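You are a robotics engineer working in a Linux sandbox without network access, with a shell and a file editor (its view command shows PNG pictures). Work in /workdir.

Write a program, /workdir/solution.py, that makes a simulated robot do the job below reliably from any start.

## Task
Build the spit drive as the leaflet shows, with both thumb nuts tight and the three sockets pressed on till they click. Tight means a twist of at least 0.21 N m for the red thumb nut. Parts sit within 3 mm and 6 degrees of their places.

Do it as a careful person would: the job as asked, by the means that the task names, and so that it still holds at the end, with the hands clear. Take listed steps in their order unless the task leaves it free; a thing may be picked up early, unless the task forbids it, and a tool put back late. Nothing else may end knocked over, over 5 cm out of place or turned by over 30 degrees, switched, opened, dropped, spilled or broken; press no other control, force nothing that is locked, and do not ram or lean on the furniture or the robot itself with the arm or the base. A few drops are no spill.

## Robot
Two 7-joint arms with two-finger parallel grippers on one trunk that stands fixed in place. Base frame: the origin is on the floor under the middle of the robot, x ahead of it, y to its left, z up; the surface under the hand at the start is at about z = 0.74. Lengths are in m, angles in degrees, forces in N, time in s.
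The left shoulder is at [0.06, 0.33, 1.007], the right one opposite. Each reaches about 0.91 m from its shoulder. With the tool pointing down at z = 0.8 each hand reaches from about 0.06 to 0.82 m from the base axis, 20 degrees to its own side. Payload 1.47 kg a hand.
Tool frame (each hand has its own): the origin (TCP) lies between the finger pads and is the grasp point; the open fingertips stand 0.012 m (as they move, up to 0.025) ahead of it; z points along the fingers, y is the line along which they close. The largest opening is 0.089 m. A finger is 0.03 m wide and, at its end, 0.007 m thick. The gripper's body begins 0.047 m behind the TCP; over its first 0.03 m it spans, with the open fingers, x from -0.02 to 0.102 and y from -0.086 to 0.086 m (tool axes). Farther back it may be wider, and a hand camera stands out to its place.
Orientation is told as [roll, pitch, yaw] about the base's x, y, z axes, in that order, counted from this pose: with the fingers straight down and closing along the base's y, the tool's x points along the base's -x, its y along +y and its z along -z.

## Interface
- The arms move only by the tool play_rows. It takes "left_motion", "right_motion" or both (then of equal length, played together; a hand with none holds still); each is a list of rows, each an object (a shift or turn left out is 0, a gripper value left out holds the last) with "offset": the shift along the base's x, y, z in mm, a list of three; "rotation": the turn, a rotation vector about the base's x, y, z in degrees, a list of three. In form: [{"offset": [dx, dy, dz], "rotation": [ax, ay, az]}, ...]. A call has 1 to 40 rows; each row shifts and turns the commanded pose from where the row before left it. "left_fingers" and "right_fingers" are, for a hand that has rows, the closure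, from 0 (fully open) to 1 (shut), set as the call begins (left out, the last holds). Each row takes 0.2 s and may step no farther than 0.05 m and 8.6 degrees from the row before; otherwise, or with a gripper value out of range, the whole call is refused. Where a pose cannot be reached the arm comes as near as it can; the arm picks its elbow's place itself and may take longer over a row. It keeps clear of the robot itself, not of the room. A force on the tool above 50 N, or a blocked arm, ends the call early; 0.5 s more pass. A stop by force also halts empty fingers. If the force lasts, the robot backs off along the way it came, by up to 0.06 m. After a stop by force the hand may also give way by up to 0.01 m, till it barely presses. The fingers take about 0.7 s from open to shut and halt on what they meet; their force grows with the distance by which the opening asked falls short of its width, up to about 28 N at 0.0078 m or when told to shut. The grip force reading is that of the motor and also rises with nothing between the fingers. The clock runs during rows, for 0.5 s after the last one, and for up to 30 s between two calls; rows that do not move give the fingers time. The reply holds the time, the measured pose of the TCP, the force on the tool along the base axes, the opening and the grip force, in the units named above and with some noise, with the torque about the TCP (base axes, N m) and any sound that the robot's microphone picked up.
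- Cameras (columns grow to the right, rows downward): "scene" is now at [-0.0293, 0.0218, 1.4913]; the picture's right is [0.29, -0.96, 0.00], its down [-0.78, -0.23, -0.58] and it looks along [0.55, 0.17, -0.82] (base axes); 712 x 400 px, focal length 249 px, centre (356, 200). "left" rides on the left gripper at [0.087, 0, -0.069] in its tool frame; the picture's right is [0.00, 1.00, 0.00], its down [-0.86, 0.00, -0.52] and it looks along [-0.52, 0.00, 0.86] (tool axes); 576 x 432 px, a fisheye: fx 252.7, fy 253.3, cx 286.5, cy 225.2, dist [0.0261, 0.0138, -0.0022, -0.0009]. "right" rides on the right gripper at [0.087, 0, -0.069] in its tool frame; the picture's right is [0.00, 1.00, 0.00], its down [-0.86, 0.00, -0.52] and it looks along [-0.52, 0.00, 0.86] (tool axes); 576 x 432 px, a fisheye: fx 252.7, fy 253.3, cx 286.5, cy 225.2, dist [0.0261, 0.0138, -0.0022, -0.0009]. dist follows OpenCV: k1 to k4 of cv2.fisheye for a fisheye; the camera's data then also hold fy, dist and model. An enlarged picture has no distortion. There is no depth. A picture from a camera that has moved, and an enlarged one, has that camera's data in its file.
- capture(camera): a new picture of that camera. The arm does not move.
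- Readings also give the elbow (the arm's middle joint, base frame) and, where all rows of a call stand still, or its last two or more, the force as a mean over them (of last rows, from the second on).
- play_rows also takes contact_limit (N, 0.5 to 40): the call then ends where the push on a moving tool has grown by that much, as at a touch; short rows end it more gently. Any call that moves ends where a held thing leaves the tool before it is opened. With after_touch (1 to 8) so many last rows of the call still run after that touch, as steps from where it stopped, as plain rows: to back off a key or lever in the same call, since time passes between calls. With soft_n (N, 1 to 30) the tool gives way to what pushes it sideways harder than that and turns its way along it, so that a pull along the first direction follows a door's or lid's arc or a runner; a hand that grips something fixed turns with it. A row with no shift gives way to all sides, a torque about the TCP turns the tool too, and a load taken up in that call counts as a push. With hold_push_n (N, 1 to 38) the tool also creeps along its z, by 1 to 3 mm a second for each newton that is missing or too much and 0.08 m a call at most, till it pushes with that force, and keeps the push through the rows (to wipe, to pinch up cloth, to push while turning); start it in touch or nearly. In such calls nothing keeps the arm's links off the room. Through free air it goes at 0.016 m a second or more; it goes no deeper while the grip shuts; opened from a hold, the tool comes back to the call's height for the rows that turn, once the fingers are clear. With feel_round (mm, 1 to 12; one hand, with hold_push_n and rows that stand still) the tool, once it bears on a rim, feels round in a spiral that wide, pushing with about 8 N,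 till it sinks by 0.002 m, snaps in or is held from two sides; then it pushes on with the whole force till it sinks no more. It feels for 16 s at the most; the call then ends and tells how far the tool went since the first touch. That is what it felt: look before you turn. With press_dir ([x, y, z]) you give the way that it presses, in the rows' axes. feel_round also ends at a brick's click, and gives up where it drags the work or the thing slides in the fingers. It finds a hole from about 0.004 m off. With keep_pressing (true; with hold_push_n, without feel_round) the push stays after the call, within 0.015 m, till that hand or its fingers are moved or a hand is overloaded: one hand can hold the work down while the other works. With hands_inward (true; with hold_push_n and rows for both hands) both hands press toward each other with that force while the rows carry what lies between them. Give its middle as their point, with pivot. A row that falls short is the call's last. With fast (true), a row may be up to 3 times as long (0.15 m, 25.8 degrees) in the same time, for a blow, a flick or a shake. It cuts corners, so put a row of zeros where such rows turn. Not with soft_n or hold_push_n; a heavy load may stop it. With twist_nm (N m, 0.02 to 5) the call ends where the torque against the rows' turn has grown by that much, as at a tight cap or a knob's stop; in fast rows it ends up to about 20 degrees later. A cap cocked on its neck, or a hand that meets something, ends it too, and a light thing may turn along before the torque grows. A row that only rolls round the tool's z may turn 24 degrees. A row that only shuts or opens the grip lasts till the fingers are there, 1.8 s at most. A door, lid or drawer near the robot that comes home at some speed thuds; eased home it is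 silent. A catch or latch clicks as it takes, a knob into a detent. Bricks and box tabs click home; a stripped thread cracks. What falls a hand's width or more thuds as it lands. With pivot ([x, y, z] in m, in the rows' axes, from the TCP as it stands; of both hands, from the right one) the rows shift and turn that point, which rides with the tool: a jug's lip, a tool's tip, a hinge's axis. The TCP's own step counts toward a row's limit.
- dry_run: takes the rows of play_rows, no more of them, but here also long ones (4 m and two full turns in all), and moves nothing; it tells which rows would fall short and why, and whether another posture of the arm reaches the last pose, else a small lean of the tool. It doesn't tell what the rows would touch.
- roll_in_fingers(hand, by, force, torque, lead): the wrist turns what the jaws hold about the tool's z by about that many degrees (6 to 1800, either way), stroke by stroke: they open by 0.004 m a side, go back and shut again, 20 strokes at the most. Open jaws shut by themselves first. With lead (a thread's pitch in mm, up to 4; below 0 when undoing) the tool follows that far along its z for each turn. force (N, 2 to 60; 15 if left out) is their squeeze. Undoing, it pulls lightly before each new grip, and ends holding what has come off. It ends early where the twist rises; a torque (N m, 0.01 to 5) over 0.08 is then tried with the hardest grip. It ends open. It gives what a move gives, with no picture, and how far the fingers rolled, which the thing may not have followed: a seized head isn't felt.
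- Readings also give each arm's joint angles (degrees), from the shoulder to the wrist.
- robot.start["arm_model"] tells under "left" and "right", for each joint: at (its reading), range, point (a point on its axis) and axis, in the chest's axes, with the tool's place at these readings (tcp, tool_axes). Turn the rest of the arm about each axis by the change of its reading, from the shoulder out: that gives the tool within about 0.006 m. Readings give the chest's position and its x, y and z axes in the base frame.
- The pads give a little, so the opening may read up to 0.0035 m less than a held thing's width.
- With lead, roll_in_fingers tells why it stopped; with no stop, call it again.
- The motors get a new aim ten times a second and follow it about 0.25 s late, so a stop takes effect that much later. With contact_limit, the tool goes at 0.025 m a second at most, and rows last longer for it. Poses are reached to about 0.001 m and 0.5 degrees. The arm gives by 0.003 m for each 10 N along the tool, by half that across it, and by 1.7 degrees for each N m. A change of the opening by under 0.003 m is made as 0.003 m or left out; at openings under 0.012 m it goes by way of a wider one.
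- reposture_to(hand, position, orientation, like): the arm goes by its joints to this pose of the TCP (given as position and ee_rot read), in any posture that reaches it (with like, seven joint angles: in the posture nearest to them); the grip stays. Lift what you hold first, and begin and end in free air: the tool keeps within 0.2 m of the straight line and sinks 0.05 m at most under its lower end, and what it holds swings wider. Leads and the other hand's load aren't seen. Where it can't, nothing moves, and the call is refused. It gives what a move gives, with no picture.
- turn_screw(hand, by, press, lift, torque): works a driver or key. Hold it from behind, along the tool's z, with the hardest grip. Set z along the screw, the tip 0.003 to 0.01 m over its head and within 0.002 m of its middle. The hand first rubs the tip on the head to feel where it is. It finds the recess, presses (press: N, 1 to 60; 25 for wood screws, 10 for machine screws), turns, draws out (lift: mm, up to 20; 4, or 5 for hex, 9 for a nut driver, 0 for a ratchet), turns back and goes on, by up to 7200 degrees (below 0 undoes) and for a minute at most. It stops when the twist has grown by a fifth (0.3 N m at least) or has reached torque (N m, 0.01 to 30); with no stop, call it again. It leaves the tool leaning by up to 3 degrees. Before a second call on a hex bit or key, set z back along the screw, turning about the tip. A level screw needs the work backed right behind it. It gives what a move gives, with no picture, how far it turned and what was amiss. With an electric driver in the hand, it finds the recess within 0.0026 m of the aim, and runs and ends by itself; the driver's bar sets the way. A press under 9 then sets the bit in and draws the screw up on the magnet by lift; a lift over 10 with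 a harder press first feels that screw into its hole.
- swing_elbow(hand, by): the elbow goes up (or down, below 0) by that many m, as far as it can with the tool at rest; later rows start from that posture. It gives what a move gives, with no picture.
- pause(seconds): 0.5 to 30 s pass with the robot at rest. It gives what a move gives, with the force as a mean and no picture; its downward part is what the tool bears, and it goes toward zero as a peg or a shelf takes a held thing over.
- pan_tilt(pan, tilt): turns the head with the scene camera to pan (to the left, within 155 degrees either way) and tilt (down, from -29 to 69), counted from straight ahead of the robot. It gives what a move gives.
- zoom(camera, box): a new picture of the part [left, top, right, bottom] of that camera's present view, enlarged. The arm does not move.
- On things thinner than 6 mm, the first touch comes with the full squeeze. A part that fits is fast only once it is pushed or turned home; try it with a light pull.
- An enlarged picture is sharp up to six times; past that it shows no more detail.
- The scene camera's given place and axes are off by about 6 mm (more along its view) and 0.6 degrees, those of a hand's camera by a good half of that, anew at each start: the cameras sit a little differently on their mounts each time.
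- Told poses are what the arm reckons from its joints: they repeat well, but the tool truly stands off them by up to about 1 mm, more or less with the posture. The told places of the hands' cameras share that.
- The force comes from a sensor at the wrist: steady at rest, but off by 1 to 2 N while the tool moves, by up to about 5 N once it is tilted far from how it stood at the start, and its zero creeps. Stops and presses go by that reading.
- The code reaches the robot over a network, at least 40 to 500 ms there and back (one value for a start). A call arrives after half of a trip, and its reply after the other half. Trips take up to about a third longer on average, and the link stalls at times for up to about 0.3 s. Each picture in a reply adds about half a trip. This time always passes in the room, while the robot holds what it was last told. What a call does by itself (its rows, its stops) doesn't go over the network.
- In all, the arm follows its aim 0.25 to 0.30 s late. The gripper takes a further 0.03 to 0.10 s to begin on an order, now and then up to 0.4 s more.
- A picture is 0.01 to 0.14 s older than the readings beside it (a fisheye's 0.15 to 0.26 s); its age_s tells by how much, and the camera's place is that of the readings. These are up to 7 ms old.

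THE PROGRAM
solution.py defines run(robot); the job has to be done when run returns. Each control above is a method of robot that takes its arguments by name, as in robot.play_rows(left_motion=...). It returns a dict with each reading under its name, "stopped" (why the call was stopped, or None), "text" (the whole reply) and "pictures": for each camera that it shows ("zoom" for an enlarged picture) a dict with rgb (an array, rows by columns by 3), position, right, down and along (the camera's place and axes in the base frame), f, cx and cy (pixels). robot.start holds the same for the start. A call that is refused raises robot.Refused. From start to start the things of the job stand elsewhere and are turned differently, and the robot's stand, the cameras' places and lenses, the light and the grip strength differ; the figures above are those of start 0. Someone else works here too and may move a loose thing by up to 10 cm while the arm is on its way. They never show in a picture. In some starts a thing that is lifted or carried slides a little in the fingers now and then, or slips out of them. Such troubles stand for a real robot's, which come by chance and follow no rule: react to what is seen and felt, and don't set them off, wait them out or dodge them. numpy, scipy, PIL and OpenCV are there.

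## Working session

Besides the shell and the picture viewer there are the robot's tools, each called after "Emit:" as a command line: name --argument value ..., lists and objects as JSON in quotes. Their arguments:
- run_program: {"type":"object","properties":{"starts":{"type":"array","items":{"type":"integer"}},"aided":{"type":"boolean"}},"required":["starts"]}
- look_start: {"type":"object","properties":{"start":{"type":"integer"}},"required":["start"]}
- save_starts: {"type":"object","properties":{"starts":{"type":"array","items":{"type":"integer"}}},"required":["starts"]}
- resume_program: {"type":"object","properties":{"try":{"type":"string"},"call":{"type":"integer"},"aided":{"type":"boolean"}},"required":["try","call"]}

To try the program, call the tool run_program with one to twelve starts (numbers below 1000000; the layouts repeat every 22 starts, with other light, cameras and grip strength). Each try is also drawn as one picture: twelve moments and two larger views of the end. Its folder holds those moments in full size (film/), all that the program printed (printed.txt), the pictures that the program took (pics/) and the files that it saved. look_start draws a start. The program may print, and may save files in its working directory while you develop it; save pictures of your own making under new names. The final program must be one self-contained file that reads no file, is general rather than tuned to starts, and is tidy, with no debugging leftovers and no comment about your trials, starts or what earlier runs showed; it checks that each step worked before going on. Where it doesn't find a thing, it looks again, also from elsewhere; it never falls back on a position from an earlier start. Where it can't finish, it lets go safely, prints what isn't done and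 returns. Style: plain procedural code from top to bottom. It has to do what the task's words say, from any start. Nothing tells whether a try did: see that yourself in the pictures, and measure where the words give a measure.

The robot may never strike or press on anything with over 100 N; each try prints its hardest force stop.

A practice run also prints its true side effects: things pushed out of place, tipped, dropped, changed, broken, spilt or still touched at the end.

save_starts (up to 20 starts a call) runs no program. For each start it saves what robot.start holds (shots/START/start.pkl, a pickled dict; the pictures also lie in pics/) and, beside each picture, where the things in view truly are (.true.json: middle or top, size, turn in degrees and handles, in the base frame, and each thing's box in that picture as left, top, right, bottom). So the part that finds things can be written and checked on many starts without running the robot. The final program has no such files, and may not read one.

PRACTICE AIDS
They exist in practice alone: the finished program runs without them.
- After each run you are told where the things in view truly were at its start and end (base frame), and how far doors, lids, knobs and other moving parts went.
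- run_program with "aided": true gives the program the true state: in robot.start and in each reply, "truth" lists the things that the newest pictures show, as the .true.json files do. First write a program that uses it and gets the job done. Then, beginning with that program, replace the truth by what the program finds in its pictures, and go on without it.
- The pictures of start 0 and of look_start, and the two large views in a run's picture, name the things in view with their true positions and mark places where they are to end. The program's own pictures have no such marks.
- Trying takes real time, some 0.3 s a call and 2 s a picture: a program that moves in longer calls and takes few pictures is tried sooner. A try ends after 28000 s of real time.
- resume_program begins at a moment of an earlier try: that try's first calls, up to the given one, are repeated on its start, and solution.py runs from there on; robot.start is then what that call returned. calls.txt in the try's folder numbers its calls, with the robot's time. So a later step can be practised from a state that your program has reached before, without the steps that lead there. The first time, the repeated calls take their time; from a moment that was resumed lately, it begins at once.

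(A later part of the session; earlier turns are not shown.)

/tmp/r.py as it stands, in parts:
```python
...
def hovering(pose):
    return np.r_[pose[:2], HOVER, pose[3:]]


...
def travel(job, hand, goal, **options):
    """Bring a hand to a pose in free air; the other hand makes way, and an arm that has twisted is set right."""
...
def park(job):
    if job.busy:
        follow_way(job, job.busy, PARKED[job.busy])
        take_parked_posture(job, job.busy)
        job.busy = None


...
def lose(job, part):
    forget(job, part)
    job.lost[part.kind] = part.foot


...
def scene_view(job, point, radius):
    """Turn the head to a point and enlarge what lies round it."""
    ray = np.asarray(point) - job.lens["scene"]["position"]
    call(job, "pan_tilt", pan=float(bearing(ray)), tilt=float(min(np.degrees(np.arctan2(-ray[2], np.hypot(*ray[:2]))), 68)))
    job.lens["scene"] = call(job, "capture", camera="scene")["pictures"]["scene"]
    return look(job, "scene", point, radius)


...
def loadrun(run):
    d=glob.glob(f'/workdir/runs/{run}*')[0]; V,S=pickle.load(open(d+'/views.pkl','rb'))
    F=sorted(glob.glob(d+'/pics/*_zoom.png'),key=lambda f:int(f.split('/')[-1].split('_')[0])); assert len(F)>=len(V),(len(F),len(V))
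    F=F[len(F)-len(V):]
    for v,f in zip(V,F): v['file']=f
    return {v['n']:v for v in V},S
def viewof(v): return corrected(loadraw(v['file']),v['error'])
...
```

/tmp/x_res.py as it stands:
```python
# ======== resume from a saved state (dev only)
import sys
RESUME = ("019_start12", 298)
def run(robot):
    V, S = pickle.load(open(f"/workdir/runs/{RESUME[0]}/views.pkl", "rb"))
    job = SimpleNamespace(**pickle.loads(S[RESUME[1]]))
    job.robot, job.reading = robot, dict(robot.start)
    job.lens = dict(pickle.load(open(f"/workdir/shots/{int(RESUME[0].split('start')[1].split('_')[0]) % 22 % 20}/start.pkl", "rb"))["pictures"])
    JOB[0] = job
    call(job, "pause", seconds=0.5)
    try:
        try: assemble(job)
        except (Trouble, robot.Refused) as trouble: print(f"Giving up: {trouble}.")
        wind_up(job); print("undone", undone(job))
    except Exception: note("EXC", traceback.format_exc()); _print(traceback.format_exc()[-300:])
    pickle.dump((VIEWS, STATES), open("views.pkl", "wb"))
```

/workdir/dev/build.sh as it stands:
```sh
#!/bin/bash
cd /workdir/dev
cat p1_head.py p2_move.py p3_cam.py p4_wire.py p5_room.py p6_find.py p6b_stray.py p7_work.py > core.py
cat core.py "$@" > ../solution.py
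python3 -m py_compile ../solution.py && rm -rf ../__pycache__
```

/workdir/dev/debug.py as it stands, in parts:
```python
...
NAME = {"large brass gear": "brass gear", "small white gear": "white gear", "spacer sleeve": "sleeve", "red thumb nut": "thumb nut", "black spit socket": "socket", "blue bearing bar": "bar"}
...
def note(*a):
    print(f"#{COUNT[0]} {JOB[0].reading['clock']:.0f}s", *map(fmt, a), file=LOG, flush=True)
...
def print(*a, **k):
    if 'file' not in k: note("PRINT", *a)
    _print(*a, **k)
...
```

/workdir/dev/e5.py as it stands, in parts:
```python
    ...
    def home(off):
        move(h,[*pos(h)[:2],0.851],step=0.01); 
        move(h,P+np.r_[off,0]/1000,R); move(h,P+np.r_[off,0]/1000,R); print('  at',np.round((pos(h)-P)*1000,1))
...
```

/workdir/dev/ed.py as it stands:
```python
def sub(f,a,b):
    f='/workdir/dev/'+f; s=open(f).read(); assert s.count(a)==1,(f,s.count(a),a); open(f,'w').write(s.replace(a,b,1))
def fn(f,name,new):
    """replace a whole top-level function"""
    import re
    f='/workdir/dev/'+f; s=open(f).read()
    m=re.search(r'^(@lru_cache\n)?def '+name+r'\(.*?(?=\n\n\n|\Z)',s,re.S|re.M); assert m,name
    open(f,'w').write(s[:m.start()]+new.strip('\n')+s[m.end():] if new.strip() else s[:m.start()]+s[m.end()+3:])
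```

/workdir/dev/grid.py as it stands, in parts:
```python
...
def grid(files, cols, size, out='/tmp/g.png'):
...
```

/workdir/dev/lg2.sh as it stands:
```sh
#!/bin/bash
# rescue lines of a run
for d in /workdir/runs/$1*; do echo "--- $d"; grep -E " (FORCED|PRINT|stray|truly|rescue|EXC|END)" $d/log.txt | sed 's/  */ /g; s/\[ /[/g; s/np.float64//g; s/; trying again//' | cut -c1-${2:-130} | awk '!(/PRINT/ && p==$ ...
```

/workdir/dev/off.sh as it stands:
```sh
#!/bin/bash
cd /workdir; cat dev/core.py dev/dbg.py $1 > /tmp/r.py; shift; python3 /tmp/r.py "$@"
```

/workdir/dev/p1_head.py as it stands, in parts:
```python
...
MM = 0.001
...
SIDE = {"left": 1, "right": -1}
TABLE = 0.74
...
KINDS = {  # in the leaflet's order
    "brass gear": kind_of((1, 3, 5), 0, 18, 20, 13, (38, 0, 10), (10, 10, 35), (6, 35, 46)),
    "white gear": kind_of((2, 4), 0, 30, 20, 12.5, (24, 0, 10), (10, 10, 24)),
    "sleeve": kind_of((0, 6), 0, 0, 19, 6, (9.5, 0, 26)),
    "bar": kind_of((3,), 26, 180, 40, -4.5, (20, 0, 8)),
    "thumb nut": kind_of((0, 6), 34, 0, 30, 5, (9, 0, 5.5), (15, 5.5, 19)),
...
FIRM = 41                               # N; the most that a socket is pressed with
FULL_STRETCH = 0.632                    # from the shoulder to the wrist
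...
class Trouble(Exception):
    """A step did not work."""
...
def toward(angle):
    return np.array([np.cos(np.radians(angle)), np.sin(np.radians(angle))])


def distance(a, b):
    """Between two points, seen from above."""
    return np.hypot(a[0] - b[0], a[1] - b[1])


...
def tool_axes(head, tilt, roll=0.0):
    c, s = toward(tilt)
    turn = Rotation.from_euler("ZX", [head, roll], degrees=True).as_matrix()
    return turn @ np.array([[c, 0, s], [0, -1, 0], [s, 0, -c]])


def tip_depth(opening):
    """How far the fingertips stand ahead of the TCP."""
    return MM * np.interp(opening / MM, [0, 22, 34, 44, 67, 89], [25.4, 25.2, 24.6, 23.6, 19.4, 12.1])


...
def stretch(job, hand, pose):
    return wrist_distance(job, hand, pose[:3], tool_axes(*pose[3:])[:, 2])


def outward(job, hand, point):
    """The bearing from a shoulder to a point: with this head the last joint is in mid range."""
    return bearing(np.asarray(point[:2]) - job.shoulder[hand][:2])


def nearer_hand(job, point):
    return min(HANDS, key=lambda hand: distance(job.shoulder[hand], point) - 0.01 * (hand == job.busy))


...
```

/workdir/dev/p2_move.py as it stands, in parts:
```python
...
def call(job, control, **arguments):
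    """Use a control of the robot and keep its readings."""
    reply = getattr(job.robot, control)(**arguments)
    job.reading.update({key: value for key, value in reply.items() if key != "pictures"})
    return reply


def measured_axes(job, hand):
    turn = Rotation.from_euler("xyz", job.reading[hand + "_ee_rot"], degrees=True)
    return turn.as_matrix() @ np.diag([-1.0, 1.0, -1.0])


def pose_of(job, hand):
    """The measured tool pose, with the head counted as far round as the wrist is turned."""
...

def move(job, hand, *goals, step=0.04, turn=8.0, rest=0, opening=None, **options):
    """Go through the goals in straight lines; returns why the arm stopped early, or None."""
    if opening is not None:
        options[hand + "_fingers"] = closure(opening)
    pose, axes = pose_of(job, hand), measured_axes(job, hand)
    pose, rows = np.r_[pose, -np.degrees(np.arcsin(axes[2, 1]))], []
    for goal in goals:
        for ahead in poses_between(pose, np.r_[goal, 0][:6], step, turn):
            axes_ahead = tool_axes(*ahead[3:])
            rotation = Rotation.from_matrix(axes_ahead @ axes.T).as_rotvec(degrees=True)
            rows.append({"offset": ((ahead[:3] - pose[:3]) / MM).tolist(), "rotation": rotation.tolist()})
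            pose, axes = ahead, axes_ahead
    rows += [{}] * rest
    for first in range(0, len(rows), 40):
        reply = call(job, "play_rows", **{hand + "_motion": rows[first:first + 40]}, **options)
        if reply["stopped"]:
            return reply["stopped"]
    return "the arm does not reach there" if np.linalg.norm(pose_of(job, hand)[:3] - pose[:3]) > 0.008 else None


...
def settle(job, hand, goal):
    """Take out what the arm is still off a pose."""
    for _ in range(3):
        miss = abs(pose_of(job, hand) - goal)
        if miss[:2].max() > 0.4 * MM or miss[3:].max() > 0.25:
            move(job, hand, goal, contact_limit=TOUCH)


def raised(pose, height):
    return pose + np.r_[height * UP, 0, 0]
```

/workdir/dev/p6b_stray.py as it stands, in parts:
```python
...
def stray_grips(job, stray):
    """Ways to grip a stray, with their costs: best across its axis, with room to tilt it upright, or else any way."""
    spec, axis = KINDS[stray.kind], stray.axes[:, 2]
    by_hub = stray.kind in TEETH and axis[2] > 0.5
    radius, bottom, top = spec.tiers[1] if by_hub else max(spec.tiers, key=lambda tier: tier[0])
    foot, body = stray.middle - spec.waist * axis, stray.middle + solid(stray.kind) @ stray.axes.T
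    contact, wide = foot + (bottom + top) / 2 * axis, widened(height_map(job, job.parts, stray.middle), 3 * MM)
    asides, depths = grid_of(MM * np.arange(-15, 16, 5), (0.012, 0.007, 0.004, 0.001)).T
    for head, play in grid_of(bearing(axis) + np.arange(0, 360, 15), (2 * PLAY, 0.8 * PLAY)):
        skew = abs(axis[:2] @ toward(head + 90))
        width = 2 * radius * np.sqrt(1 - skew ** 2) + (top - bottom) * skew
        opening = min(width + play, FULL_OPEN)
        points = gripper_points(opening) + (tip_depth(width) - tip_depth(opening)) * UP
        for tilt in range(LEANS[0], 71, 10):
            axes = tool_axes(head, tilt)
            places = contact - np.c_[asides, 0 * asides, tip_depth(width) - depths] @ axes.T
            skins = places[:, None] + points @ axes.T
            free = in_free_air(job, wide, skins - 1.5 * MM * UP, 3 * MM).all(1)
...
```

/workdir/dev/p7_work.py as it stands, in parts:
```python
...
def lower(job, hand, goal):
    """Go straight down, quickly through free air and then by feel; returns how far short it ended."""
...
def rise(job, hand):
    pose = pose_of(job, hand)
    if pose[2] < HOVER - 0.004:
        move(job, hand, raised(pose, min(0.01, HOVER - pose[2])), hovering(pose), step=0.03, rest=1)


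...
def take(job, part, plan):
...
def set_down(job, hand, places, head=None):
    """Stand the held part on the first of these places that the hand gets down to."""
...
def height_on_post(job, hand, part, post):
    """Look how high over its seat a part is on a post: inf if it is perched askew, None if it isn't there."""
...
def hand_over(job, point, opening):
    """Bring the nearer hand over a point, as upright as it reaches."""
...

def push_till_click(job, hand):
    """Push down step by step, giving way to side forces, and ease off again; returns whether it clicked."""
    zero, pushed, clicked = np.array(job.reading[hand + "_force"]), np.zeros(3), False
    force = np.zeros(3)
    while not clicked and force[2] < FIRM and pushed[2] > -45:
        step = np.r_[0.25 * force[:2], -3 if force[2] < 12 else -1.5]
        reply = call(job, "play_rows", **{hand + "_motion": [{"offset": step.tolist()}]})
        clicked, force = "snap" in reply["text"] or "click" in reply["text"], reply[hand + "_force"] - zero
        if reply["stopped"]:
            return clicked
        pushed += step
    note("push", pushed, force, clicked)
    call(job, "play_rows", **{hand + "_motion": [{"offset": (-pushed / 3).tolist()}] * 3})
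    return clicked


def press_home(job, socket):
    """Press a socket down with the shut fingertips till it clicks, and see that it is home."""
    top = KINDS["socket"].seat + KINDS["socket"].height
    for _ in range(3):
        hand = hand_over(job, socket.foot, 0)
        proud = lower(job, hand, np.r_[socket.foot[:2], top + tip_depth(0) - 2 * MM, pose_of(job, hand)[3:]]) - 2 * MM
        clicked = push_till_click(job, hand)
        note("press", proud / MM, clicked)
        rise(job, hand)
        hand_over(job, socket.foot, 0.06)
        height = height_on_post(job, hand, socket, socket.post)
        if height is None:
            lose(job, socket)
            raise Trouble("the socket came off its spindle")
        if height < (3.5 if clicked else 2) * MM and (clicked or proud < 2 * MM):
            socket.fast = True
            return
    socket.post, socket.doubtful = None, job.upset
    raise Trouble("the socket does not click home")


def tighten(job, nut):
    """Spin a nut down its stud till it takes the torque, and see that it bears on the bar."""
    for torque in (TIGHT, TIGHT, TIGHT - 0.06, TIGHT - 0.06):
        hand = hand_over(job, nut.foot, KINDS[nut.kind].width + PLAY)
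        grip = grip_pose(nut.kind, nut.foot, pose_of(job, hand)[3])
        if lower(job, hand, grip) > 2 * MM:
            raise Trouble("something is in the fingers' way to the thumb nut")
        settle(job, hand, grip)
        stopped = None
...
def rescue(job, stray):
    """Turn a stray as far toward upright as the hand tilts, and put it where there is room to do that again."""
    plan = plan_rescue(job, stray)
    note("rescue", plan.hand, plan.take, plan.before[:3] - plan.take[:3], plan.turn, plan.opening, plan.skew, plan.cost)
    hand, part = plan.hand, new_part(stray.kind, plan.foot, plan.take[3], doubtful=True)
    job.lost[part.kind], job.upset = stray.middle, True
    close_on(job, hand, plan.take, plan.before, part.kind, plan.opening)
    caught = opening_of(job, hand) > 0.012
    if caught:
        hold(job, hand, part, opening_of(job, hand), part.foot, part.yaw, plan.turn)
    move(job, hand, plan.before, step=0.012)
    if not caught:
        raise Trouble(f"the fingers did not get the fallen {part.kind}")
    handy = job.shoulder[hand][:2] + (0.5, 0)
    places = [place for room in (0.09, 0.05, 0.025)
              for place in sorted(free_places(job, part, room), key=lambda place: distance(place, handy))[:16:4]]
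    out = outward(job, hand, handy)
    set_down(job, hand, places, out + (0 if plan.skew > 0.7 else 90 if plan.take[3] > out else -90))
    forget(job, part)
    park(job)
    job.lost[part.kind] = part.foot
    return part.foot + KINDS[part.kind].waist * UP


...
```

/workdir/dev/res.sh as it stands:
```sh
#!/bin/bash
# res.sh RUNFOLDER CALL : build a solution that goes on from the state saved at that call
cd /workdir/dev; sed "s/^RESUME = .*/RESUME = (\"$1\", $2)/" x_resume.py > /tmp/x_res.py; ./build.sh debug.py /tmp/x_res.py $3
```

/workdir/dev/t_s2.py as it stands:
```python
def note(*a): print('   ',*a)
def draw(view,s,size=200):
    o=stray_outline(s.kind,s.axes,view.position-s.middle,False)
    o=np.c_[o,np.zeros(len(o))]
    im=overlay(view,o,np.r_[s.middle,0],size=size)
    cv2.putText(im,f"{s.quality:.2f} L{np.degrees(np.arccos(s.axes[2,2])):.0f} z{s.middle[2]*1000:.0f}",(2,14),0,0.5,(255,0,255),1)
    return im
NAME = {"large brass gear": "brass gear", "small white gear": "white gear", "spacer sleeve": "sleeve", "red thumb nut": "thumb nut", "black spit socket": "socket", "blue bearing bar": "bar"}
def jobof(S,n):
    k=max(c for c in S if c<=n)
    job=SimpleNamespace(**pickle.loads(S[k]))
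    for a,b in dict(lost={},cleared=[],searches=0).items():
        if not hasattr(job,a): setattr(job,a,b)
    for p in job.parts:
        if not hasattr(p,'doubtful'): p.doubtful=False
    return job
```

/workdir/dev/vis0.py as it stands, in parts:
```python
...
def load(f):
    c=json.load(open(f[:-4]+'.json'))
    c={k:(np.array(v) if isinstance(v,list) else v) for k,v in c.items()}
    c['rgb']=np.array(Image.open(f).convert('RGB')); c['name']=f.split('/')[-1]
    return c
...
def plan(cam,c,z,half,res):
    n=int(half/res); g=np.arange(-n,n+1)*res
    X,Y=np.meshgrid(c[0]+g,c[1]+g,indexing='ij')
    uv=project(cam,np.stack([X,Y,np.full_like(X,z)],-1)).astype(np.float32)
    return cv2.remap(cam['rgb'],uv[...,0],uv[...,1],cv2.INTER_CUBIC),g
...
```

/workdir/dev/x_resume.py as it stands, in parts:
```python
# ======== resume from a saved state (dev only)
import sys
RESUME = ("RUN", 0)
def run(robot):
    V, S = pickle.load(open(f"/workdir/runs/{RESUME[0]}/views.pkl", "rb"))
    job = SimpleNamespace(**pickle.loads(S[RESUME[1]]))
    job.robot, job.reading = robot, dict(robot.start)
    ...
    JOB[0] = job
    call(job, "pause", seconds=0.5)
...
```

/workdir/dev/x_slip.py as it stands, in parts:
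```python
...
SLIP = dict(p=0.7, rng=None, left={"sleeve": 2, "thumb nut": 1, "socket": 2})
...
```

```bash
cd /workdir; cat > dev/ls.sh <<'EOF'
#!/bin/bash
# ls.sh RUN FROM TO : calls of a run, short
sed 's/  */ /g; s/\[ /[/g; s/ J \[[^]]*\]//; s/contact_limit/cl/; s/_fingers//; s/the force on the tool/F/; s/stopped in row/stop/' /workdir/runs/$1*/log.txt | grep -v ' parts' | awk -F'[# ]' -v a=$2 -v b=$3 '$2>=a && $2<=b' | cut -c1-${4:-165}
EOF
chmod +x dev/ls.sh; dev/ls.sh 029_start13 107 109; dev/ls.sh 029_start13 612 618; echo; dev/ls.sh 029_start11 236 237; echo; dev/ls.sh 029_start17 535 610 | grep -v ' \. '
```

```text
#107 178s . play l 1 {'left': 1.0} [578. 91.7 778.3 -81.5 0.1] F [0.4, -0.5, -0.1] w 0.02 
#108 180s . play l 21 {} [568.9 71.8 849.8 -82.9 -0.2] F [-0.3, -0.1, -0.3] w 0.00 ['stop 6 (left hand): the held thing left the tool; the commanded pose is now the 
#109 182s . paus r 0 {'seconds': 1.0} [249.9 -559.9 1050.1 -19.9 0. ] F [-0.2, -0.2, -0.1] w 0.09 
#109 182s PRINT the brass gear slipped out of the fingers; trying again
#612 1535s . play r 3 {} [623.2 -289.6 826.8 -22. -0.1] F [-0.1, 0.5, 0.0] w 0.04 
#613 1538s . play r 2 {'cl': 5} [623.5 -290.4 772.5 -21.5 -0.3] F [-0.4, 0.6, -0.3] w 0.04 
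#614 1539s . play r 1 {'cl': 5} [623.8 -290.8 773.4 -22.1 0. ] F [-0.5, 0.3, -0.7] w 0.04 
#615 1540s . play r 1 {'cl': 5} [623.6 -290.6 772.2 -22. -0.1] F [-0.4, 0.4, -0.5] w 0.04 
#616 1541s . play r 1 {'right': 1.0} [623.4 -290.6 772.1 -22. 0.4] F [-0.4, 0.4, -0.5] w 0.03 
#617 1546s . play r 28 {} [496. -42. 879.5 -29.8 -0.1] F [-0.4, 0.4, -0.4] w 0.00 ['heard: thud', 'stop 25 (right hand): the held thing left the tool; the commanded 
#618 1548s . paus r 0 {'seconds': 1.0} [496.2 -41.8 879.6 -29.7 -0.2] F [-0.3, 0.5, -0.4] w 0.00 
#618 1548s PRINT the socket slipped out of the fingers; trying again

#236 460s . play l 13 {} [498.2 368.4 883.3 -79. 7.8] F [-0.1, -0.4, 0.5] w 0.00 ['stop 9 (left hand): the held thing left the tool; the commanded pose is now the me
#237 462s . paus r 0 {'seconds': 1.0} [250.1 -560. 1050.2 -19.9 -0.1] F [0.0, 0.3, 0.1] w 0.09 
#237 462s PRINT the sleeve slipped out of the fingers; trying again

#535 1468s press 2.40 False
#538 1471s seat socket [-0.7 -1. 4.2] -0.65 0.85 [-1.219 -1.312 3.25 ] 0.85
#560 1499s press 2.40 False
#563 1502s seat socket [-0.1 -0.7 3.8] -1.93 0.67 [-1.687 -1.594 1.75 ] 0.80
#563 1502s PRINT the socket does not click home; trying again
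#565 1511s == move_part socket 100
#572 1534s stray socket 3 [673.461 -4.075 843.1 ] [-0.077 -0.038 0.996] 0.79
#572 1534s truly [([0.674, -0.004, 0.843], 5)]
#572 1534s == move_part socket 100
#574 1545s measure socket [-1.95 -1.425 0. ] 0.75
#574 1545s plan socket 1 right [0.673 -0.005 0.862 51.836 8. ] [0.674 -0.004 0.865 54.014 8. ] 18.80 
#579 1554s grip socket [1.952 0.112 0.21 ] 0.90 -3.43 0.84 [0.641 0.843 0.843]
#584 1562s touch -1.37
#587 1566s seat socket [0.5 0.2 4.9] 0.05 0.91 [0.094 -0.281 4. ] 0.92
```

```bash
cd /workdir; dev/ls.sh 029_start17 478 516 140 | grep -v "play . 1 {'cl'" | sed 's/ w 0.0[0-9]//'; dev/ls.sh 029_start17 588 612 140 | tail -17| sed 's/ w 0.0[0-9]//'
```

```text
#479 1378s touch 2.90
#480 1380s . play r 5 {'hold_push_n': 8, 'soft_n': 1} [674. -3.1 866.3 5.4 4.3] F [-0.4, -0.1, 7.1] 
#480 1380s help 0 2.20
#481 1397s . play r 5 {'hold_push_n': 8, 'feel_round': 2} [673.6 -3.2 863.6 4.6 4.5] F [1.3, -1.9, 7.1] 
#481 1397s help 1 -0.50
#482 1399s . play r 1 {'right': 0.58} [673.5 -3.2 863.6 4.6 4.5] F [0.1, -0.1, -0.4] 
#483 1401s . play r 4 {} [670.3 -1.7 902.6 5.7 4. ] F [0.0, -0.2, -0.4] 
#484 1401s seat socket [-0.7 0.5 5.6] -1.61 0.78 [-1.5 0.375 4.469] 0.80
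#485 1404s . play r 3 {} [670.7 -1.4 910.1 5.6 4. ] F [0.0, -0.7, -0.3] 
#486 1406s . play r 5 {'right': 1.0} [674.1 -3.8 910.5 27.8 4. ] F [0.0, -0.2, -0.1] 
#488 1409s . play r 1 {} [674. -3.4 886.4 27.8 4.1] F [-1.3, -1.2, 3.3] 
#489 1410s . play r 1 {} [674.2 -3.3 886.4 27.8 4.1] F [-2.6, -2.0, 6.9] 
#490 1411s . play r 1 {} [674.1 -4.2 886. 27.8 4.3] F [-2.5, -2.5, 9.9] 
#491 1412s . play r 1 {} [673.5 -4.6 885.4 27.7 4.4] F [-3.0, -3.4, 13.1] 
#492 1414s . play r 1 {} [673.3 -4.7 885.4 27.7 4.5] F [-2.5, -3.1, 14.8] 
#493 1415s . play r 1 {} [673.3 -5. 885.3 27.7 4.7] F [-2.6, -2.7, 15.7] 
#494 1416s . play r 1 {} [673. -5.4 885.3 27.7 4.9] F [-2.7, -2.6, 17.3] 
#495 1417s . play r 1 {} [673. -5.4 885.2 27.7 4.9] F [-3.0, -2.7, 18.5] 
#496 1418s . play r 1 {} [672.7 -5.7 885.1 27.8 5.3] F [-1.1, -1.1, 19.9] 
#497 1420s . play r 1 {} [672.7 -5.7 885.1 27.8 5.3] F [-1.5, -1.2, 21.2] 
#498 1421s . play r 1 {} [672.7 -5.8 885.1 27.7 5.4] F [-2.0, -1.5, 22.4] 
#499 1422s . play r 1 {} [672.6 -5.8 885. 27.7 5.6] F [-2.0, -1.7, 24.1] 
#500 1423s . play r 1 {} [672.6 -5.8 884.8 27.7 5.6] F [-2.3, -1.9, 25.1] 
#501 1424s . play r 1 {} [672.3 -5.6 884.9 27.7 5.8] F [-1.7, -2.0, 27.4] 
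#502 1426s . play r 1 {} [672.3 -5.6 884.8 27.7 5.8] F [-2.0, -2.2, 28.4] 
#503 1427s . play r 1 {} [672.1 -5.8 884.6 27.8 6.1] F [0.1, -0.4, 28.9] 
#504 1428s . play r 1 {} [672.1 -5.7 884.6 27.7 6.1] F [-1.5, -2.1, 31.8] 
#505 1429s . play r 1 {} [672.1 -5.8 884.5 27.7 6.2] F [-1.9, -1.6, 32.7] 
#506 1430s . play r 1 {} [672.1 -5.8 884.1 27.7 6.2] F [-2.8, -2.1, 35.1] 
#507 1431s . play r 1 {} [672. -5.8 884. 27.7 6.3] F [-2.2, -2.1, 35.9] 
#508 1432s . play r 1 {} [672. -5.8 884. 27.7 6.4] F [-2.6, -2.5, 37.0] 
#509 1434s . play r 1 {} [672.4 -6.2 884.9 27.8 6.6] F [-1.8, -1.3, 3.4] ['stop 1 (right hand): the arm was blocked; the commanded po
#509 1434s press 4.00 False
#510 1436s . play r 3 {} [672.7 -6.3 909.2 27.7 6.7] F [0.2, -0.3, -0.1] 
#511 1437s . play r 3 {'right': 0.33} [674.5 -3.4 909.5 28.1 4. ] F [0.2, -0.5, -0.4] 
#512 1437s seat socket [-1.3 -1.2 3.9] -0.65 0.84 [-1.406 -1.219 3.719] 0.84
#513 1440s . play r 3 {'right': 1.0} [673.7 -3.4 909.6 28. 4. ] F [0.3, -0.4, -0.2] 
#515 1443s . play r 1 {} [673.7 -3.3 885.1 28. 4.1] F [0.0, -1.0, 3.8] 
#516 1445s . play r 1 {} [673.7 -3.3 885. 28. 4.1] F [-2.0, -1.3, 7.4] 
#597 1581s . play r 1 {} [672.5 -5.1 883.3 27.8 4.9] F [-2.0, -2.5, 19.7] 
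#598 1582s . play r 1 {} [672.5 -5.1 883.2 27.8 5. ] F [-2.3, -2.8, 20.8] 
#599 1584s . play r 1 {} [672.3 -5.3 883.2 27.9 5.3] F [-1.5, -2.0, 22.2] 
#600 1585s . play r 1 {} [672.3 -5.3 883.1 27.9 5.3] F [-1.8, -2.1, 23.5] 
#601 1586s . play r 1 {} [672.3 -5.4 882.9 27.8 5.3] F [-2.1, -2.3, 24.4] 
#602 1587s . play r 1 {} [672. -5.4 881.9 27.9 5.5] F [0.2, -1.3, 25.0] 
#603 1588s . play r 1 {} [672. -5.4 881.9 27.9 5.5] F [-0.7, -1.9, 26.7] 
#604 1589s . play r 1 {} [672. -5.5 881.9 27.9 5.6] F [-1.4, -1.2, 28.8] 
#605 1591s . play r 1 {} [672. -5.6 881.8 27.9 5.6] F [-2.0, -1.7, 30.1] 
#606 1592s . play r 1 {} [672. -5.6 881.8 27.9 5.7] F [-0.6, -1.9, 32.2] 
#607 1593s . play r 1 {} [672. -5.6 881.8 27.9 5.7] F [-1.5, -2.0, 33.3] 
#608 1594s . play r 1 {} [672. -5.6 881.7 27.9 5.7] F [-2.6, -2.8, 35.9] 
#609 1595s . play r 1 {} [672. -5.6 881.7 27.9 5.8] F [-1.0, -2.1, 36.5] 
#610 1596s . play r 1 {} [672. -5.7 881.7 27.9 5.9] F [-1.8, -1.7, 38.7] 
#611 1598s . play r 1 {} [671.9 -5.8 881.7 27.9 6. ] F [0.1, -0.9, 39.4] 
#612 1599s . play r 1 {} [672. -5.8 881.6 27.9 5.9] F [-3.5, -2.8, 42.4] 
#612 1599s push [-8.55 -6.825 -40.5 ] [-3.3 -1.9 41.8] False
```

```bash
cd /workdir; grep "heard" runs/029_start17/log.txt | sed 's/  */ /g' | sed 's/ J \[[^]]*\]//' | cut -c1-130 | tail -6; dev/ls.sh 029_start17 612 625 | grep -v ' \. '; cat > /tmp/t.py <<'EOF'
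exec(open('/workdir/dev/t_s2.py').read())
V,S=loadrun('029_start17'); ims=[]
for n,v in V.items():
    if n>=455:
        T=[t for t in v['truth'] or [] if 'socket' in t['name'] and t['centre'][2]>0.8]
        print(n,[(t['centre'],t['tilt'],t.get('turn',t.get('yaw'))) for t in T if t['centre'][1]<0.02])
        if n in (484,512,563,587,615,616,617): ims.append(viewof(v).rgb)
print([t for t in V[max(V)]['truth'] if 'socket' in t['name']][0])
grid(ims,5,260)
EOF
dev/off.sh /tmp/t.py | uniq -f1
```

```text
#330 998s . play l 1 {} [671.8 223.1 880.8 -9.6 1.4] F [1.4, 0.3, 21.8] w 0.00 ['heard: snap']
#422 1236s . play l 1 {} [673.2 110.6 881. -19.3 1.8] F [1.7, 0.3, 24.8] w 0.00 ['heard: snap']
#613 1600s . play r 3 {} [673.9 -3.6 884.6 27.9 3.9] F [-0.2, -0.8, -0.2] w 0.00 ['heard: snap']
#612 1599s push [-8.55 -6.825 -40.5 ] [-3.3 -1.9 41.8] False
#613 1600s press 2.20 False
#616 1604s seat socket [-1.3 -1.3 1.6] 0.37 0.79 [-1.969 -1.594 0.437] 0.82
456 []
473 [([0.674, -0.005, 0.863], 0, 90.0)]
484 [([0.674, -0.003, 0.846], 3, 89.0)]
512 [([0.675, -0.004, 0.845], 3, 89.0)]
563 [([0.674, -0.004, 0.843], 5, 89.0)]
579 [([0.675, -0.004, 0.859], 4, 92.0)]
587 [([0.675, -0.003, 0.844], 1, 90.0)]
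616 [([0.674, -0.004, 0.842], 4, 90.0)]
642 [([0.674, -0.004, 0.842], 5, 90.0)]
{'name': 'black spit socket', 'centre': [0.675, 0.223, 0.841], 'size': [0.027, 0.027, 0.032], 'yaw': 90.0, 'tilt': 1, 'foot_top_z': [0.825, 0.857]}
```

View /tmp/g.png

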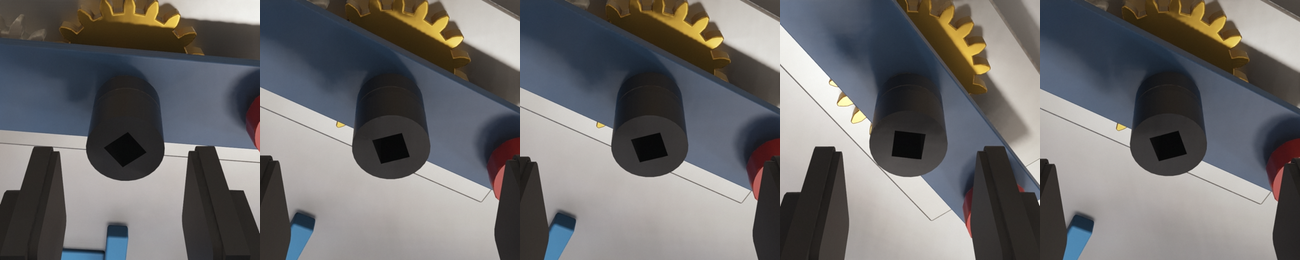

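```bash
cd /workdir/dev; python3 - <<'EOF'
from ed import *
sub('p6b_stray.py','skew = abs(axis[:2] @ toward(head + 90))','skew = min(abs(axis[:2] @ toward(head + 90)), 1)')
sub('p7_work.py','''    out = outward(job, hand, handy)
    set_down(job, hand, places, out + (0 if plan.skew > 0.7 else 90 if plan.take[3] > out else -90))''','''    aside = 0 if plan.skew > 0.7 else np.copysign(90, SIDE[hand] * plan.turn)   # its top points away from the base
    set_down(job, hand, places, outward(job, hand, handy) + aside)''')
fn('p7_work.py','push_till_click','''def push_till_click(job, hand, tip):
    """Push down step by step and ease off again; returns whether it clicked.

    The arm gives under the load, so each step also brings its tip back over the spot and takes out its lean.
    """
    def tip_place():
        return pose_of(job, hand)[:3] + measured_axes(job, hand) @ tip

    spot, axes, zero = tip_place(), measured_axes(job, hand), job.reading[hand + "_force"][2]
    pushed, force, text, stopped = np.zeros(6), 0, "", None
    while not stopped and "snap" not in text and force < FIRM and pushed[2] > -45:
        lean = Rotation.from_matrix(axes @ measured_axes(job, hand).T).as_rotvec(degrees=True)
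        step = np.r_[0.6 * (spot - tip_place())[:2] / MM, -3 if force < 12 else -1.5, 0.6 * lean[:2], 0]
        reply = call(job, "play_rows", **{hand + "_motion": [row_of(step)]})
        pushed, force, text, stopped = pushed + step, reply[hand + "_force"][2] - zero, reply["text"], reply["stopped"]
    if not stopped:
        text += call(job, "play_rows", **{hand + "_motion": [row_of(-pushed / 3)] * 3})["text"]
    note("push", pushed, force, "snap" in text)
    return "snap" in text
''')
fn('p7_work.py','press_home','''def press_home(job, socket):
    """Press a socket down with the fingertips till it clicks, and see that it is home.

    A hand that has to tilt to reach it presses with the fingertips' lower edges, across its middle.
    """
    top, hand = np.r_[socket.foot[:2], KINDS["socket"].seat + KINDS["socket"].height], nearer_hand(job, socket.foot)
    head = outward(job, hand, top)
    for tilt in (0, 8, 13, 18, 24):
        tip = np.array([-0.016 * (tilt > 0), 0, tip_depth(0.012)])
        pose = np.r_[top - tool_axes(head, tilt) @ tip, head, tilt]
        if stretch(job, hand, hovering(pose)) < FULL_STRETCH:
            break
    for _ in range(3):
        travel(job, hand, hovering(pose), opening=0.012)
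        settle(job, hand, hovering(pose))
        proud = lower(job, hand, raised(pose, -2 * MM)) - 2 * MM
        clicked = push_till_click(job, hand, tip)
        note("press", proud / MM, clicked)
        rise(job, hand)
        height = height_on_post(job, hand_over(job, top, 0.06), socket, socket.post)
        if height is None:
            lose(job, socket)
            raise Trouble("the socket came off its spindle")
        if height < (3.5 if clicked else 2) * MM and (clicked or proud < 2 * MM):
            socket.fast = True
            return
    socket.post, socket.doubtful = None, job.upset
    raise Trouble("the socket does not click home")
''')
sub('p2_move.py','''            rows.append({"offset": ((ahead[:3] - pose[:3]) / MM).tolist(), "rotation": rotation.tolist()})''','''            rows.append(row_of(np.r_[(ahead[:3] - pose[:3]) / MM, rotation]))''')
sub('p2_move.py','''def move(job''','''def row_of(step):
    """A row from a shift in mm and a rotation vector."""
    return {"offset": step[:3].tolist(), "rotation": step[3:].tolist()}


def move(job''')
EOF
cat >> debug.py <<'EOF'
_wind_up = wind_up
def wind_up(job):
    T = job.reading.get("truth") or []
    if T and job.busy:
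        call(job, "capture", camera="scene"); T = job.reading.get("truth") or T
    note("tilts", *[f"{t['name'].split()[-1][:3]}{t['tilt']}" for t in T if t["name"] in NAME])
    _wind_up(job)
EOF
cd ..; python3 - <<'EOF'
import glob,pickle,types
for d in sorted(glob.glob('runs/02[2489]*')):
    V,S=pickle.load(open(d+'/views.pkl','rb')); T={}
    for v in V:
        for t in v['truth'] or []:
            if 'socket' in t['name'] and .839<t['centre'][2]<.8425: T[round(t['centre'][1],1)]=t['tilt']
    if T: print(d,list(T.values()))
EOF
grep -h "== move_part socket" runs/029_start17/log.txt runs/029_start15/log.txt | cut -c1-40; grep -ih "heard" runs/0*/log.txt | grep -o "heard: [a-z, ]*" | sort | uniq -c
```

```text
runs/022_start10 [1, 0, 1]
runs/022_start8 [1, 1]
runs/024_start16 [1, 1, 1]
runs/024_start8 [1]
runs/028_start7 [1, 1, 1]
runs/029_start13 [1, 1, 1]
runs/029_start15 [0, 1, 1]
runs/029_start17 [1, 1, 5]
#291 913s == move_part socket 0
#334 1003s == move_part socket 0
#389 1157s == move_part socket 50
#426 1241s == move_part socket 50
#462 1343s == move_part socket -50
#565 1511s == move_part socket 100
#572 1534s == move_part socket 100
#420 1106s == move_part socket 0
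#477 1239s == move_part socket 50
#528 1388s == move_part socket -50
#561 1463s == move_part socket -50
#601 1546s == move_part socket -50
     33 heard: snap
     15 heard: thud
      1 heard: thud, thud
      1 heard: thud, thud, thud, thud
```

```bash
cd /workdir; dev/res.sh 029_start17 462; sed -n '460,464p' runs/029_start17/calls.txt | cut -c1-100
```

```text
460 1334.8 s zoom
461 1343.2 s play_rows
462 1343.7 s zoom
463 1350.8 s play_rows
464 1351.2 s zoom
```

Emit:
resume_program --try "029_start17" --call 462 --aided true

```text
start 17: the program ran to its end; ended at 1439 s after 48 calls; force stops 0; side effects: none; picture: runs/030_start17/film.png
truly, at the start (base frame, m): large brass gear middle [0.722, 0.433, 0.763], turned -119.0 degrees; large brass gear middle [0.591, 0.555, 0.763], turned 32.0 degrees; large brass gear middle [0.776, 0.041, 0.763], turned -96.0 degrees; small white gear middle [0.652, -0.236, 0.752], turned -158.0 degrees; spacer sleeve middle [0.589, 0.347, 0.753], turned 67.0 degrees; small white gear middle [0.784, -0.104, 0.752], turned -143.0 degrees; spacer sleeve middle [0.728, 0.519, 0.753], turned -145.0 degrees; blue bearing bar middle [0.491, 0.132, 0.758], turned -89.0 degrees; red thumb nut middle [0.531, -0.17, 0.749], turned 28.0 degrees; red thumb nut middle [0.734, -0.258, 0.749], turned 82.0 degrees; black spit socket middle [0.597, 0.04, 0.756], turned 87.0 degrees; black spit socket middle [0.454, -0.121, 0.756], turned 103.0 degrees; black spit socket middle [0.632, -0.346, 0.756], turned -50.0 degrees; bar rest middle [0.491, 0.132, 0.747], turned -89.0 degrees
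truly, at the end (base frame, m): large brass gear middle [0.675, 0.11, 0.813], turned -146.0 degrees; large brass gear middle [0.675, 0.223, 0.813], turned 19.0 degrees; large brass gear middle [0.675, -0.003, 0.813], turned -108.0 degrees; small white gear middle [0.675, 0.053, 0.802], turned -135.0 degrees; spacer sleeve middle [0.675, -0.069, 0.803], turned 2.0 degrees; small white gear middle [0.675, 0.166, 0.802], turned -134.0 degrees; spacer sleeve middle [0.675, 0.288, 0.803], turned -69.0 degrees; blue bearing bar middle [0.674, 0.111, 0.82], turned -90.0 degrees; red thumb nut middle [0.675, 0.288, 0.833], turned 63.0 degrees; red thumb nut middle [0.675, -0.068, 0.833], turned 104.0 degrees; black spit socket middle [0.675, 0.223, 0.841], turned 90.0 degrees; black spit socket middle [0.675, 0.11, 0.841], turned -90.0 degrees; black spit socket middle [0.675, -0.003, 0.841], turned -1.0 degrees
undone []
```

```bash
cd /workdir; dev/ls.sh 030 10 60 130 | sed 's/ w 0.0[0-9]//' | awk 'NR<16 || NR>30 || NR%3==0'; grep -h "== move_part bar" runs/02[89]*/log.txt | cut -c1-30
```

```text
#10 1366s grip socket [0.225 -0.731 0.225] -0.36 0.00 0.82 [0.824 0.826 0.826]
#11 1369s . play r 3 {} [674.3 -3.1 881.4 24.3 4.2] F [0.1, -0.3, -0.9] 
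#12 1370s . play r 1 {'cl': 5} [673.4 -4. 873.4 24.3 4.2] F [0.7, -0.1, -0.6] 
#13 1372s . play r 1 {'cl': 5} [673.7 -3.4 867.5 24.3 4.2] F [0.0, -0.4, 0.0] ['stop 1 (right hand): F changed by as much a
#13 1372s touch 3.10
#14 1374s . play r 5 {'hold_push_n': 8, 'soft_n': 1} [673.6 -3.4 866.6 23.8 4.3] F [-0.7, -0.1, 6.1] 
#14 1374s help 0 2.20
#15 1391s . play r 5 {'hold_push_n': 8, 'feel_round': 2} [673.1 -3.2 864.4 23.2 4.4] F [0.0, -2.1, 7.7] 
#15 1391s help 1 -0.00
#16 1393s . play r 1 {'right': 0.58} [672.9 -3.2 864.1 23.3 4.4] F [0.2, -0.3, -0.4] 
#17 1394s . play r 4 {} [670.6 -2.4 903.9 24. 3.9] F [0.2, -0.2, -0.6] 
#18 1394s seat socket [0.1 0.2 5.6] -0.82 0.94 [0.375 0.375 6.156] 0.94
#19 1397s . play r 3 {} [671.3 -2.6 908.6 23.9 3.9] F [0.0, -0.3, -0.4] 
#20 1399s . play r 1 {'right': 0.87} [684.3 2. 910.6 27.9 7.7] F [-0.2, -0.5, -0.4] 
#21 1400s . play r 1 {'cl': 5} [685.2 2.4 910.1 28.1 8.5] F [-0.3, -0.3, -0.1] 
#24 1405s . play r 1 {'cl': 5} [685.1 1.9 888.3 28.1 8.1] F [-0.8, -0.5, 0.4] ['stop 1 (right hand): F changed by as much a
#27 1408s . play r 1 {} [685.7 3. 888.1 28.2 8.3] F [-1.1, -0.8, 8.7] 
#30 1412s . play r 1 {} [686. 2.6 888. 28.1 8.4] F [0.6, 0.2, 15.2] 
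#33 1415s . play r 1 {} [685.4 2.3 887.7 28.1 8. ] F [0.2, 0.3, 20.1] 
#36 1419s . play r 1 {} [685.9 2.2 887. 28.1 8.2] F [-0.1, 0.3, 24.4] 
#37 1420s . play r 1 {} [685.5 2.1 886.9 28.1 8.2] F [0.1, 0.1, 25.6] 
#38 1421s . play r 1 {} [684.9 2.3 886.9 28.1 8.3] F [0.0, 0.1, 26.6] 
#39 1422s . play r 1 {} [685.2 2.2 886.7 28.1 8.4] F [0.1, 0.7, 28.5] 
#40 1424s . play r 1 {} [685.7 1.9 886.7 28.1 8.5] F [-0.2, 0.6, 29.6] 
#41 1425s . play r 1 {} [684.7 1.8 882.9 28.1 7.9] F [0.4, 0.9, 26.7] ['heard: snap']
#42 1426s . play r 3 {} [684.3 2.1 888.2 28.1 8.2] F [-0.3, -0.1, -0.4] 
#42 1426s push [-4.774 -4.32 -33. -1.037 1.691 0. ] 26.30 True
#42 1426s press 4.03 True
#43 1428s . play r 3 {} [684. 2.2 910. 28.1 8.3] F [0.1, -0.2, -0.2] 
#44 1429s . play r 3 {'right': 0.33} [674.4 -4.1 909.8 28. 3.8] F [-0.1, 0.0, -0.5] 
#45 1429s seat socket [0.2 0.2 0.9] -0.82 0.98 [0.281 0.281 1. ] 0.98
#46 1429s tilts gea0 gea0 gea0 gea0 sle0 gea0 sle0 bar0 nut0 nut0 soc1 soc1 soc0
#47 1436s . play r 18 {} [250.6 -559.2 1050.1 -20.3 0.3] F [0.3, -0.3, -0.5] 
#48 1439s . repo r 0 {'hand': 'right'} [250.3 -559.8 1050.4 -19.8 0.1] F [0.5, -0.7, -0.3] 
#48 1439s PRINT undone []
#359 765s == move_part bar 0
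#322 637s == move_part bar 0
#312 614s == move_part bar 0
#282 531s == move_part bar 0
#177 365s == move_part bar 0
```

```bash
cd /workdir; cat > dev/x_bar.py <<'EOF'
# ======== forced slip of the bar (dev only)
FRAC = float(open("/workdir/dev/frac.txt").read().split()[0]); GO_ON = "go" in open("/workdir/dev/frac.txt").read()
_follow = follow_way
_move = move
DONE = []
def follow_way(job, hand, goal, **options):
    global move
    if job.held and job.held.part.kind == "bar" and distance(pose_of(job, hand), goal) > 0.05 and not DONE:
        def slipping(job, hand, *goals, **o):
            global move
            move = _move; DONE.append(1)
            k = max(1, int(FRAC * len(goals)))
            _move(job, hand, *goals[:k], step=o["step"])
            note("FORCED SLIP", k, len(goals), pose_of(job, hand))
            _move(job, hand, *goals[k:k + 4] or goals[-1:], step=o["step"], opening=job.held.width + 0.004)
            call(job, "pause", seconds=2.0); call(job, "capture", camera="scene")
            note("truly", [(t["name"][-4:], t["centre"], t["yaw"], t["tilt"], t["foot_top_z"]) for t in job.reading.get("truth") or [] if "bar" in t["name"]])
            if not GO_ON:
                job.held = None; park(job); scene_view(job, np.r_[job.base[:2] - (0.1, 0), TABLE], 0.3)
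                raise SystemError
        move = slipping
    try: return _follow(job, hand, goal, **options)
    finally: move = _move
EOF
echo 0.3 > dev/frac.txt; dev/res.sh 029_start17 177 x_bar.py
```

```text
(no output)
```

Emit:
resume_program --try "029_start17" --call 177 --aided true

```text
start 17: the program ran to its end; ended at 397 s after 18 calls; force stops 0; side effects: none; picture: runs/031_start17/film.png
truly, at the start (base frame, m): large brass gear middle [0.722, 0.433, 0.763], turned -119.0 degrees; large brass gear middle [0.591, 0.555, 0.763], turned 32.0 degrees; large brass gear middle [0.776, 0.041, 0.763], turned -96.0 degrees; small white gear middle [0.652, -0.236, 0.752], turned -158.0 degrees; spacer sleeve middle [0.589, 0.347, 0.753], turned 67.0 degrees; small white gear middle [0.784, -0.104, 0.752], turned -143.0 degrees; spacer sleeve middle [0.728, 0.519, 0.753], turned -145.0 degrees; blue bearing bar middle [0.491, 0.132, 0.758], turned -89.0 degrees; red thumb nut middle [0.531, -0.17, 0.749], turned 28.0 degrees; red thumb nut middle [0.734, -0.258, 0.749], turned 82.0 degrees; black spit socket middle [0.597, 0.04, 0.756], turned 87.0 degrees; black spit socket middle [0.454, -0.121, 0.756], turned 103.0 degrees; black spit socket middle [0.632, -0.346, 0.756], turned -50.0 degrees; bar rest middle [0.491, 0.132, 0.747], turned -89.0 degrees
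truly, at the end (base frame, m): large brass gear middle [0.675, 0.11, 0.813], turned -144.0 degrees; large brass gear middle [0.675, 0.223, 0.813], turned 18.0 degrees; large brass gear middle [0.675, -0.003, 0.813], turned -108.0 degrees; small white gear middle [0.675, 0.053, 0.802], turned -137.0 degrees; spacer sleeve middle [0.675, -0.069, 0.803], turned 2.0 degrees; small white gear middle [0.675, 0.166, 0.802], turned -135.0 degrees; spacer sleeve middle [0.675, 0.288, 0.803], turned -69.0 degrees; blue bearing bar middle [0.507, 0.127, 0.758], turned -90.0 degrees; red thumb nut middle [0.531, -0.17, 0.749], turned 28.0 degrees; red thumb nut middle [0.734, -0.258, 0.749], turned 82.0 degrees; black spit socket middle [0.597, 0.04, 0.756], turned 87.0 degrees; black spit socket middle [0.454, -0.121, 0.756], turned 103.0 degrees; black spit socket middle [0.632, -0.346, 0.756], turned -50.0 degrees
    try: return _follow(job, hand, goal, **options)
                ~~~~~~~^^^^^^^^^^^^^^^^^^^^^^^^^^^^
  File "solution.py", line 603, in follow_way
    stopped = move(job, hand, poses[0], *poses, step=0.026, **options)
  File "solution.py", line 1928, in slipping
    raise SystemError
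SystemError
```

```bash
cd /workdir; echo 0.55 > dev/frac.txt; dev/lg2.sh 031 200 3
```

```text
--- /workdir/runs/031_start17
#10 383s FORCED SLIP 3 13 [0.506 0.128 0.799 -89.4 -0. ]
#13 388s truly [(' bar', [0.507, 0.127, 0.758], -90.0, 0, [0.754, 0.762]), ('rest', [0.491, 0.132, 0.747], -89.0, 0, [0.74, 0.754])]
#18 396s EXC Traceback (most recent call last):
```

Emit:
resume_program --try "029_start17" --call 177 --aided true

```text
start 17: the program ran to its end; ended at 403 s after 21 calls; force stops 0; side effects: none; picture: runs/032_start17/film.png
truly, at the start (base frame, m): large brass gear middle [0.722, 0.433, 0.763], turned -119.0 degrees; large brass gear middle [0.591, 0.555, 0.763], turned 32.0 degrees; large brass gear middle [0.776, 0.041, 0.763], turned -96.0 degrees; small white gear middle [0.652, -0.236, 0.752], turned -158.0 degrees; spacer sleeve middle [0.589, 0.347, 0.753], turned 67.0 degrees; small white gear middle [0.784, -0.104, 0.752], turned -143.0 degrees; spacer sleeve middle [0.728, 0.519, 0.753], turned -145.0 degrees; blue bearing bar middle [0.491, 0.132, 0.758], turned -89.0 degrees; red thumb nut middle [0.531, -0.17, 0.749], turned 28.0 degrees; red thumb nut middle [0.734, -0.258, 0.749], turned 82.0 degrees; black spit socket middle [0.597, 0.04, 0.756], turned 87.0 degrees; black spit socket middle [0.454, -0.121, 0.756], turned 103.0 degrees; black spit socket middle [0.632, -0.346, 0.756], turned -50.0 degrees; bar rest middle [0.491, 0.132, 0.747], turned -89.0 degrees
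truly, at the end (base frame, m): large brass gear middle [0.675, 0.11, 0.813], turned -144.0 degrees; large brass gear middle [0.675, 0.223, 0.813], turned 18.0 degrees; large brass gear middle [0.675, -0.003, 0.813], turned -108.0 degrees; small white gear middle [0.675, 0.053, 0.802], turned -137.0 degrees; spacer sleeve middle [0.675, -0.069, 0.803], turned 2.0 degrees; small white gear middle [0.675, 0.166, 0.802], turned -135.0 degrees; spacer sleeve middle [0.675, 0.288, 0.803], turned -69.0 degrees; blue bearing bar middle [0.566, 0.111, 0.744], turned -86.0 degrees; red thumb nut middle [0.531, -0.17, 0.749], turned 28.0 degrees; red thumb nut middle [0.734, -0.258, 0.749], turned 82.0 degrees; black spit socket middle [0.607, 0.04, 0.756], turned 96.0 degrees; black spit socket middle [0.454, -0.121, 0.756], turned 103.0 degrees; black spit socket middle [0.632, -0.346, 0.756], turned -50.0 degrees
    try: return _follow(job, hand, goal, **options)
                ~~~~~~~^^^^^^^^^^^^^^^^^^^^^^^^^^^^
  File "solution.py", line 603, in follow_way
    stopped = move(job, hand, poses[0], *poses, step=0.026, **options)
  File "solution.py", line 1928, in slipping
    raise SystemError
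SystemError
```

```bash
cd /workdir; echo 0.72 > dev/frac.txt; dev/lg2.sh 032 200 2
```

```text
--- /workdir/runs/032_start17
#13 388s FORCED SLIP 7 13 [0.566 0.111 0.832 -90.1 -0.2 ]
#16 394s truly [(' bar', [0.566, 0.111, 0.744], -86.0, 0, [0.74, 0.748]), ('rest', [0.491, 0.132, 0.747], -89.0, 0, [0.74, 0.754])]
```

Emit:
resume_program --try "029_start17" --call 177 --aided true

```text
start 17: the program ran to its end; ended at 401 s after 18 calls; force stops 0; side effects: none; picture: runs/033_start17/film.png
truly, at the start (base frame, m): large brass gear middle [0.722, 0.433, 0.763], turned -119.0 degrees; large brass gear middle [0.591, 0.555, 0.763], turned 32.0 degrees; large brass gear middle [0.776, 0.041, 0.763], turned -96.0 degrees; small white gear middle [0.652, -0.236, 0.752], turned -158.0 degrees; spacer sleeve middle [0.589, 0.347, 0.753], turned 67.0 degrees; small white gear middle [0.784, -0.104, 0.752], turned -143.0 degrees; spacer sleeve middle [0.728, 0.519, 0.753], turned -145.0 degrees; blue bearing bar middle [0.491, 0.132, 0.758], turned -89.0 degrees; red thumb nut middle [0.531, -0.17, 0.749], turned 28.0 degrees; red thumb nut middle [0.734, -0.258, 0.749], turned 82.0 degrees; black spit socket middle [0.597, 0.04, 0.756], turned 87.0 degrees; black spit socket middle [0.454, -0.121, 0.756], turned 103.0 degrees; black spit socket middle [0.632, -0.346, 0.756], turned -50.0 degrees; bar rest middle [0.491, 0.132, 0.747], turned -89.0 degrees
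truly, at the end (base frame, m): large brass gear middle [0.675, 0.11, 0.813], turned -144.0 degrees; large brass gear middle [0.675, 0.223, 0.813], turned 18.0 degrees; large brass gear middle [0.675, -0.003, 0.813], turned -108.0 degrees; small white gear middle [0.675, 0.053, 0.802], turned -137.0 degrees; spacer sleeve middle [0.675, -0.069, 0.803], turned 2.0 degrees; small white gear middle [0.675, 0.166, 0.802], turned -135.0 degrees; spacer sleeve middle [0.675, 0.288, 0.803], turned -69.0 degrees; blue bearing bar middle [0.565, 0.108, 0.744], turned -95.0 degrees; red thumb nut middle [0.531, -0.17, 0.749], turned 28.0 degrees; red thumb nut middle [0.734, -0.258, 0.749], turned 82.0 degrees; black spit socket middle [0.597, 0.04, 0.756], turned 87.0 degrees; black spit socket middle [0.454, -0.121, 0.756], turned 103.0 degrees; black spit socket middle [0.632, -0.346, 0.756], turned -50.0 degrees
    try: return _follow(job, hand, goal, **options)
                ~~~~~~~^^^^^^^^^^^^^^^^^^^^^^^^^^^^
  File "solution.py", line 603, in follow_way
    stopped = move(job, hand, poses[0], *poses, step=0.026, **options)
  File "solution.py", line 1928, in slipping
    raise SystemError
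SystemError
```

```bash
cd /workdir; echo 0.86 > dev/frac.txt; dev/lg2.sh 033 200 2
```

```text
--- /workdir/runs/033_start17
#10 385s FORCED SLIP 9 13 [0.603 0.11 0.868 -89.9 0. ]
#13 390s truly [(' bar', [0.565, 0.108, 0.744], -95.0, 0, [0.74, 0.748]), ('rest', [0.46, 0.14, 0.747], -102.0, 0, [0.74, 0.754])]
```

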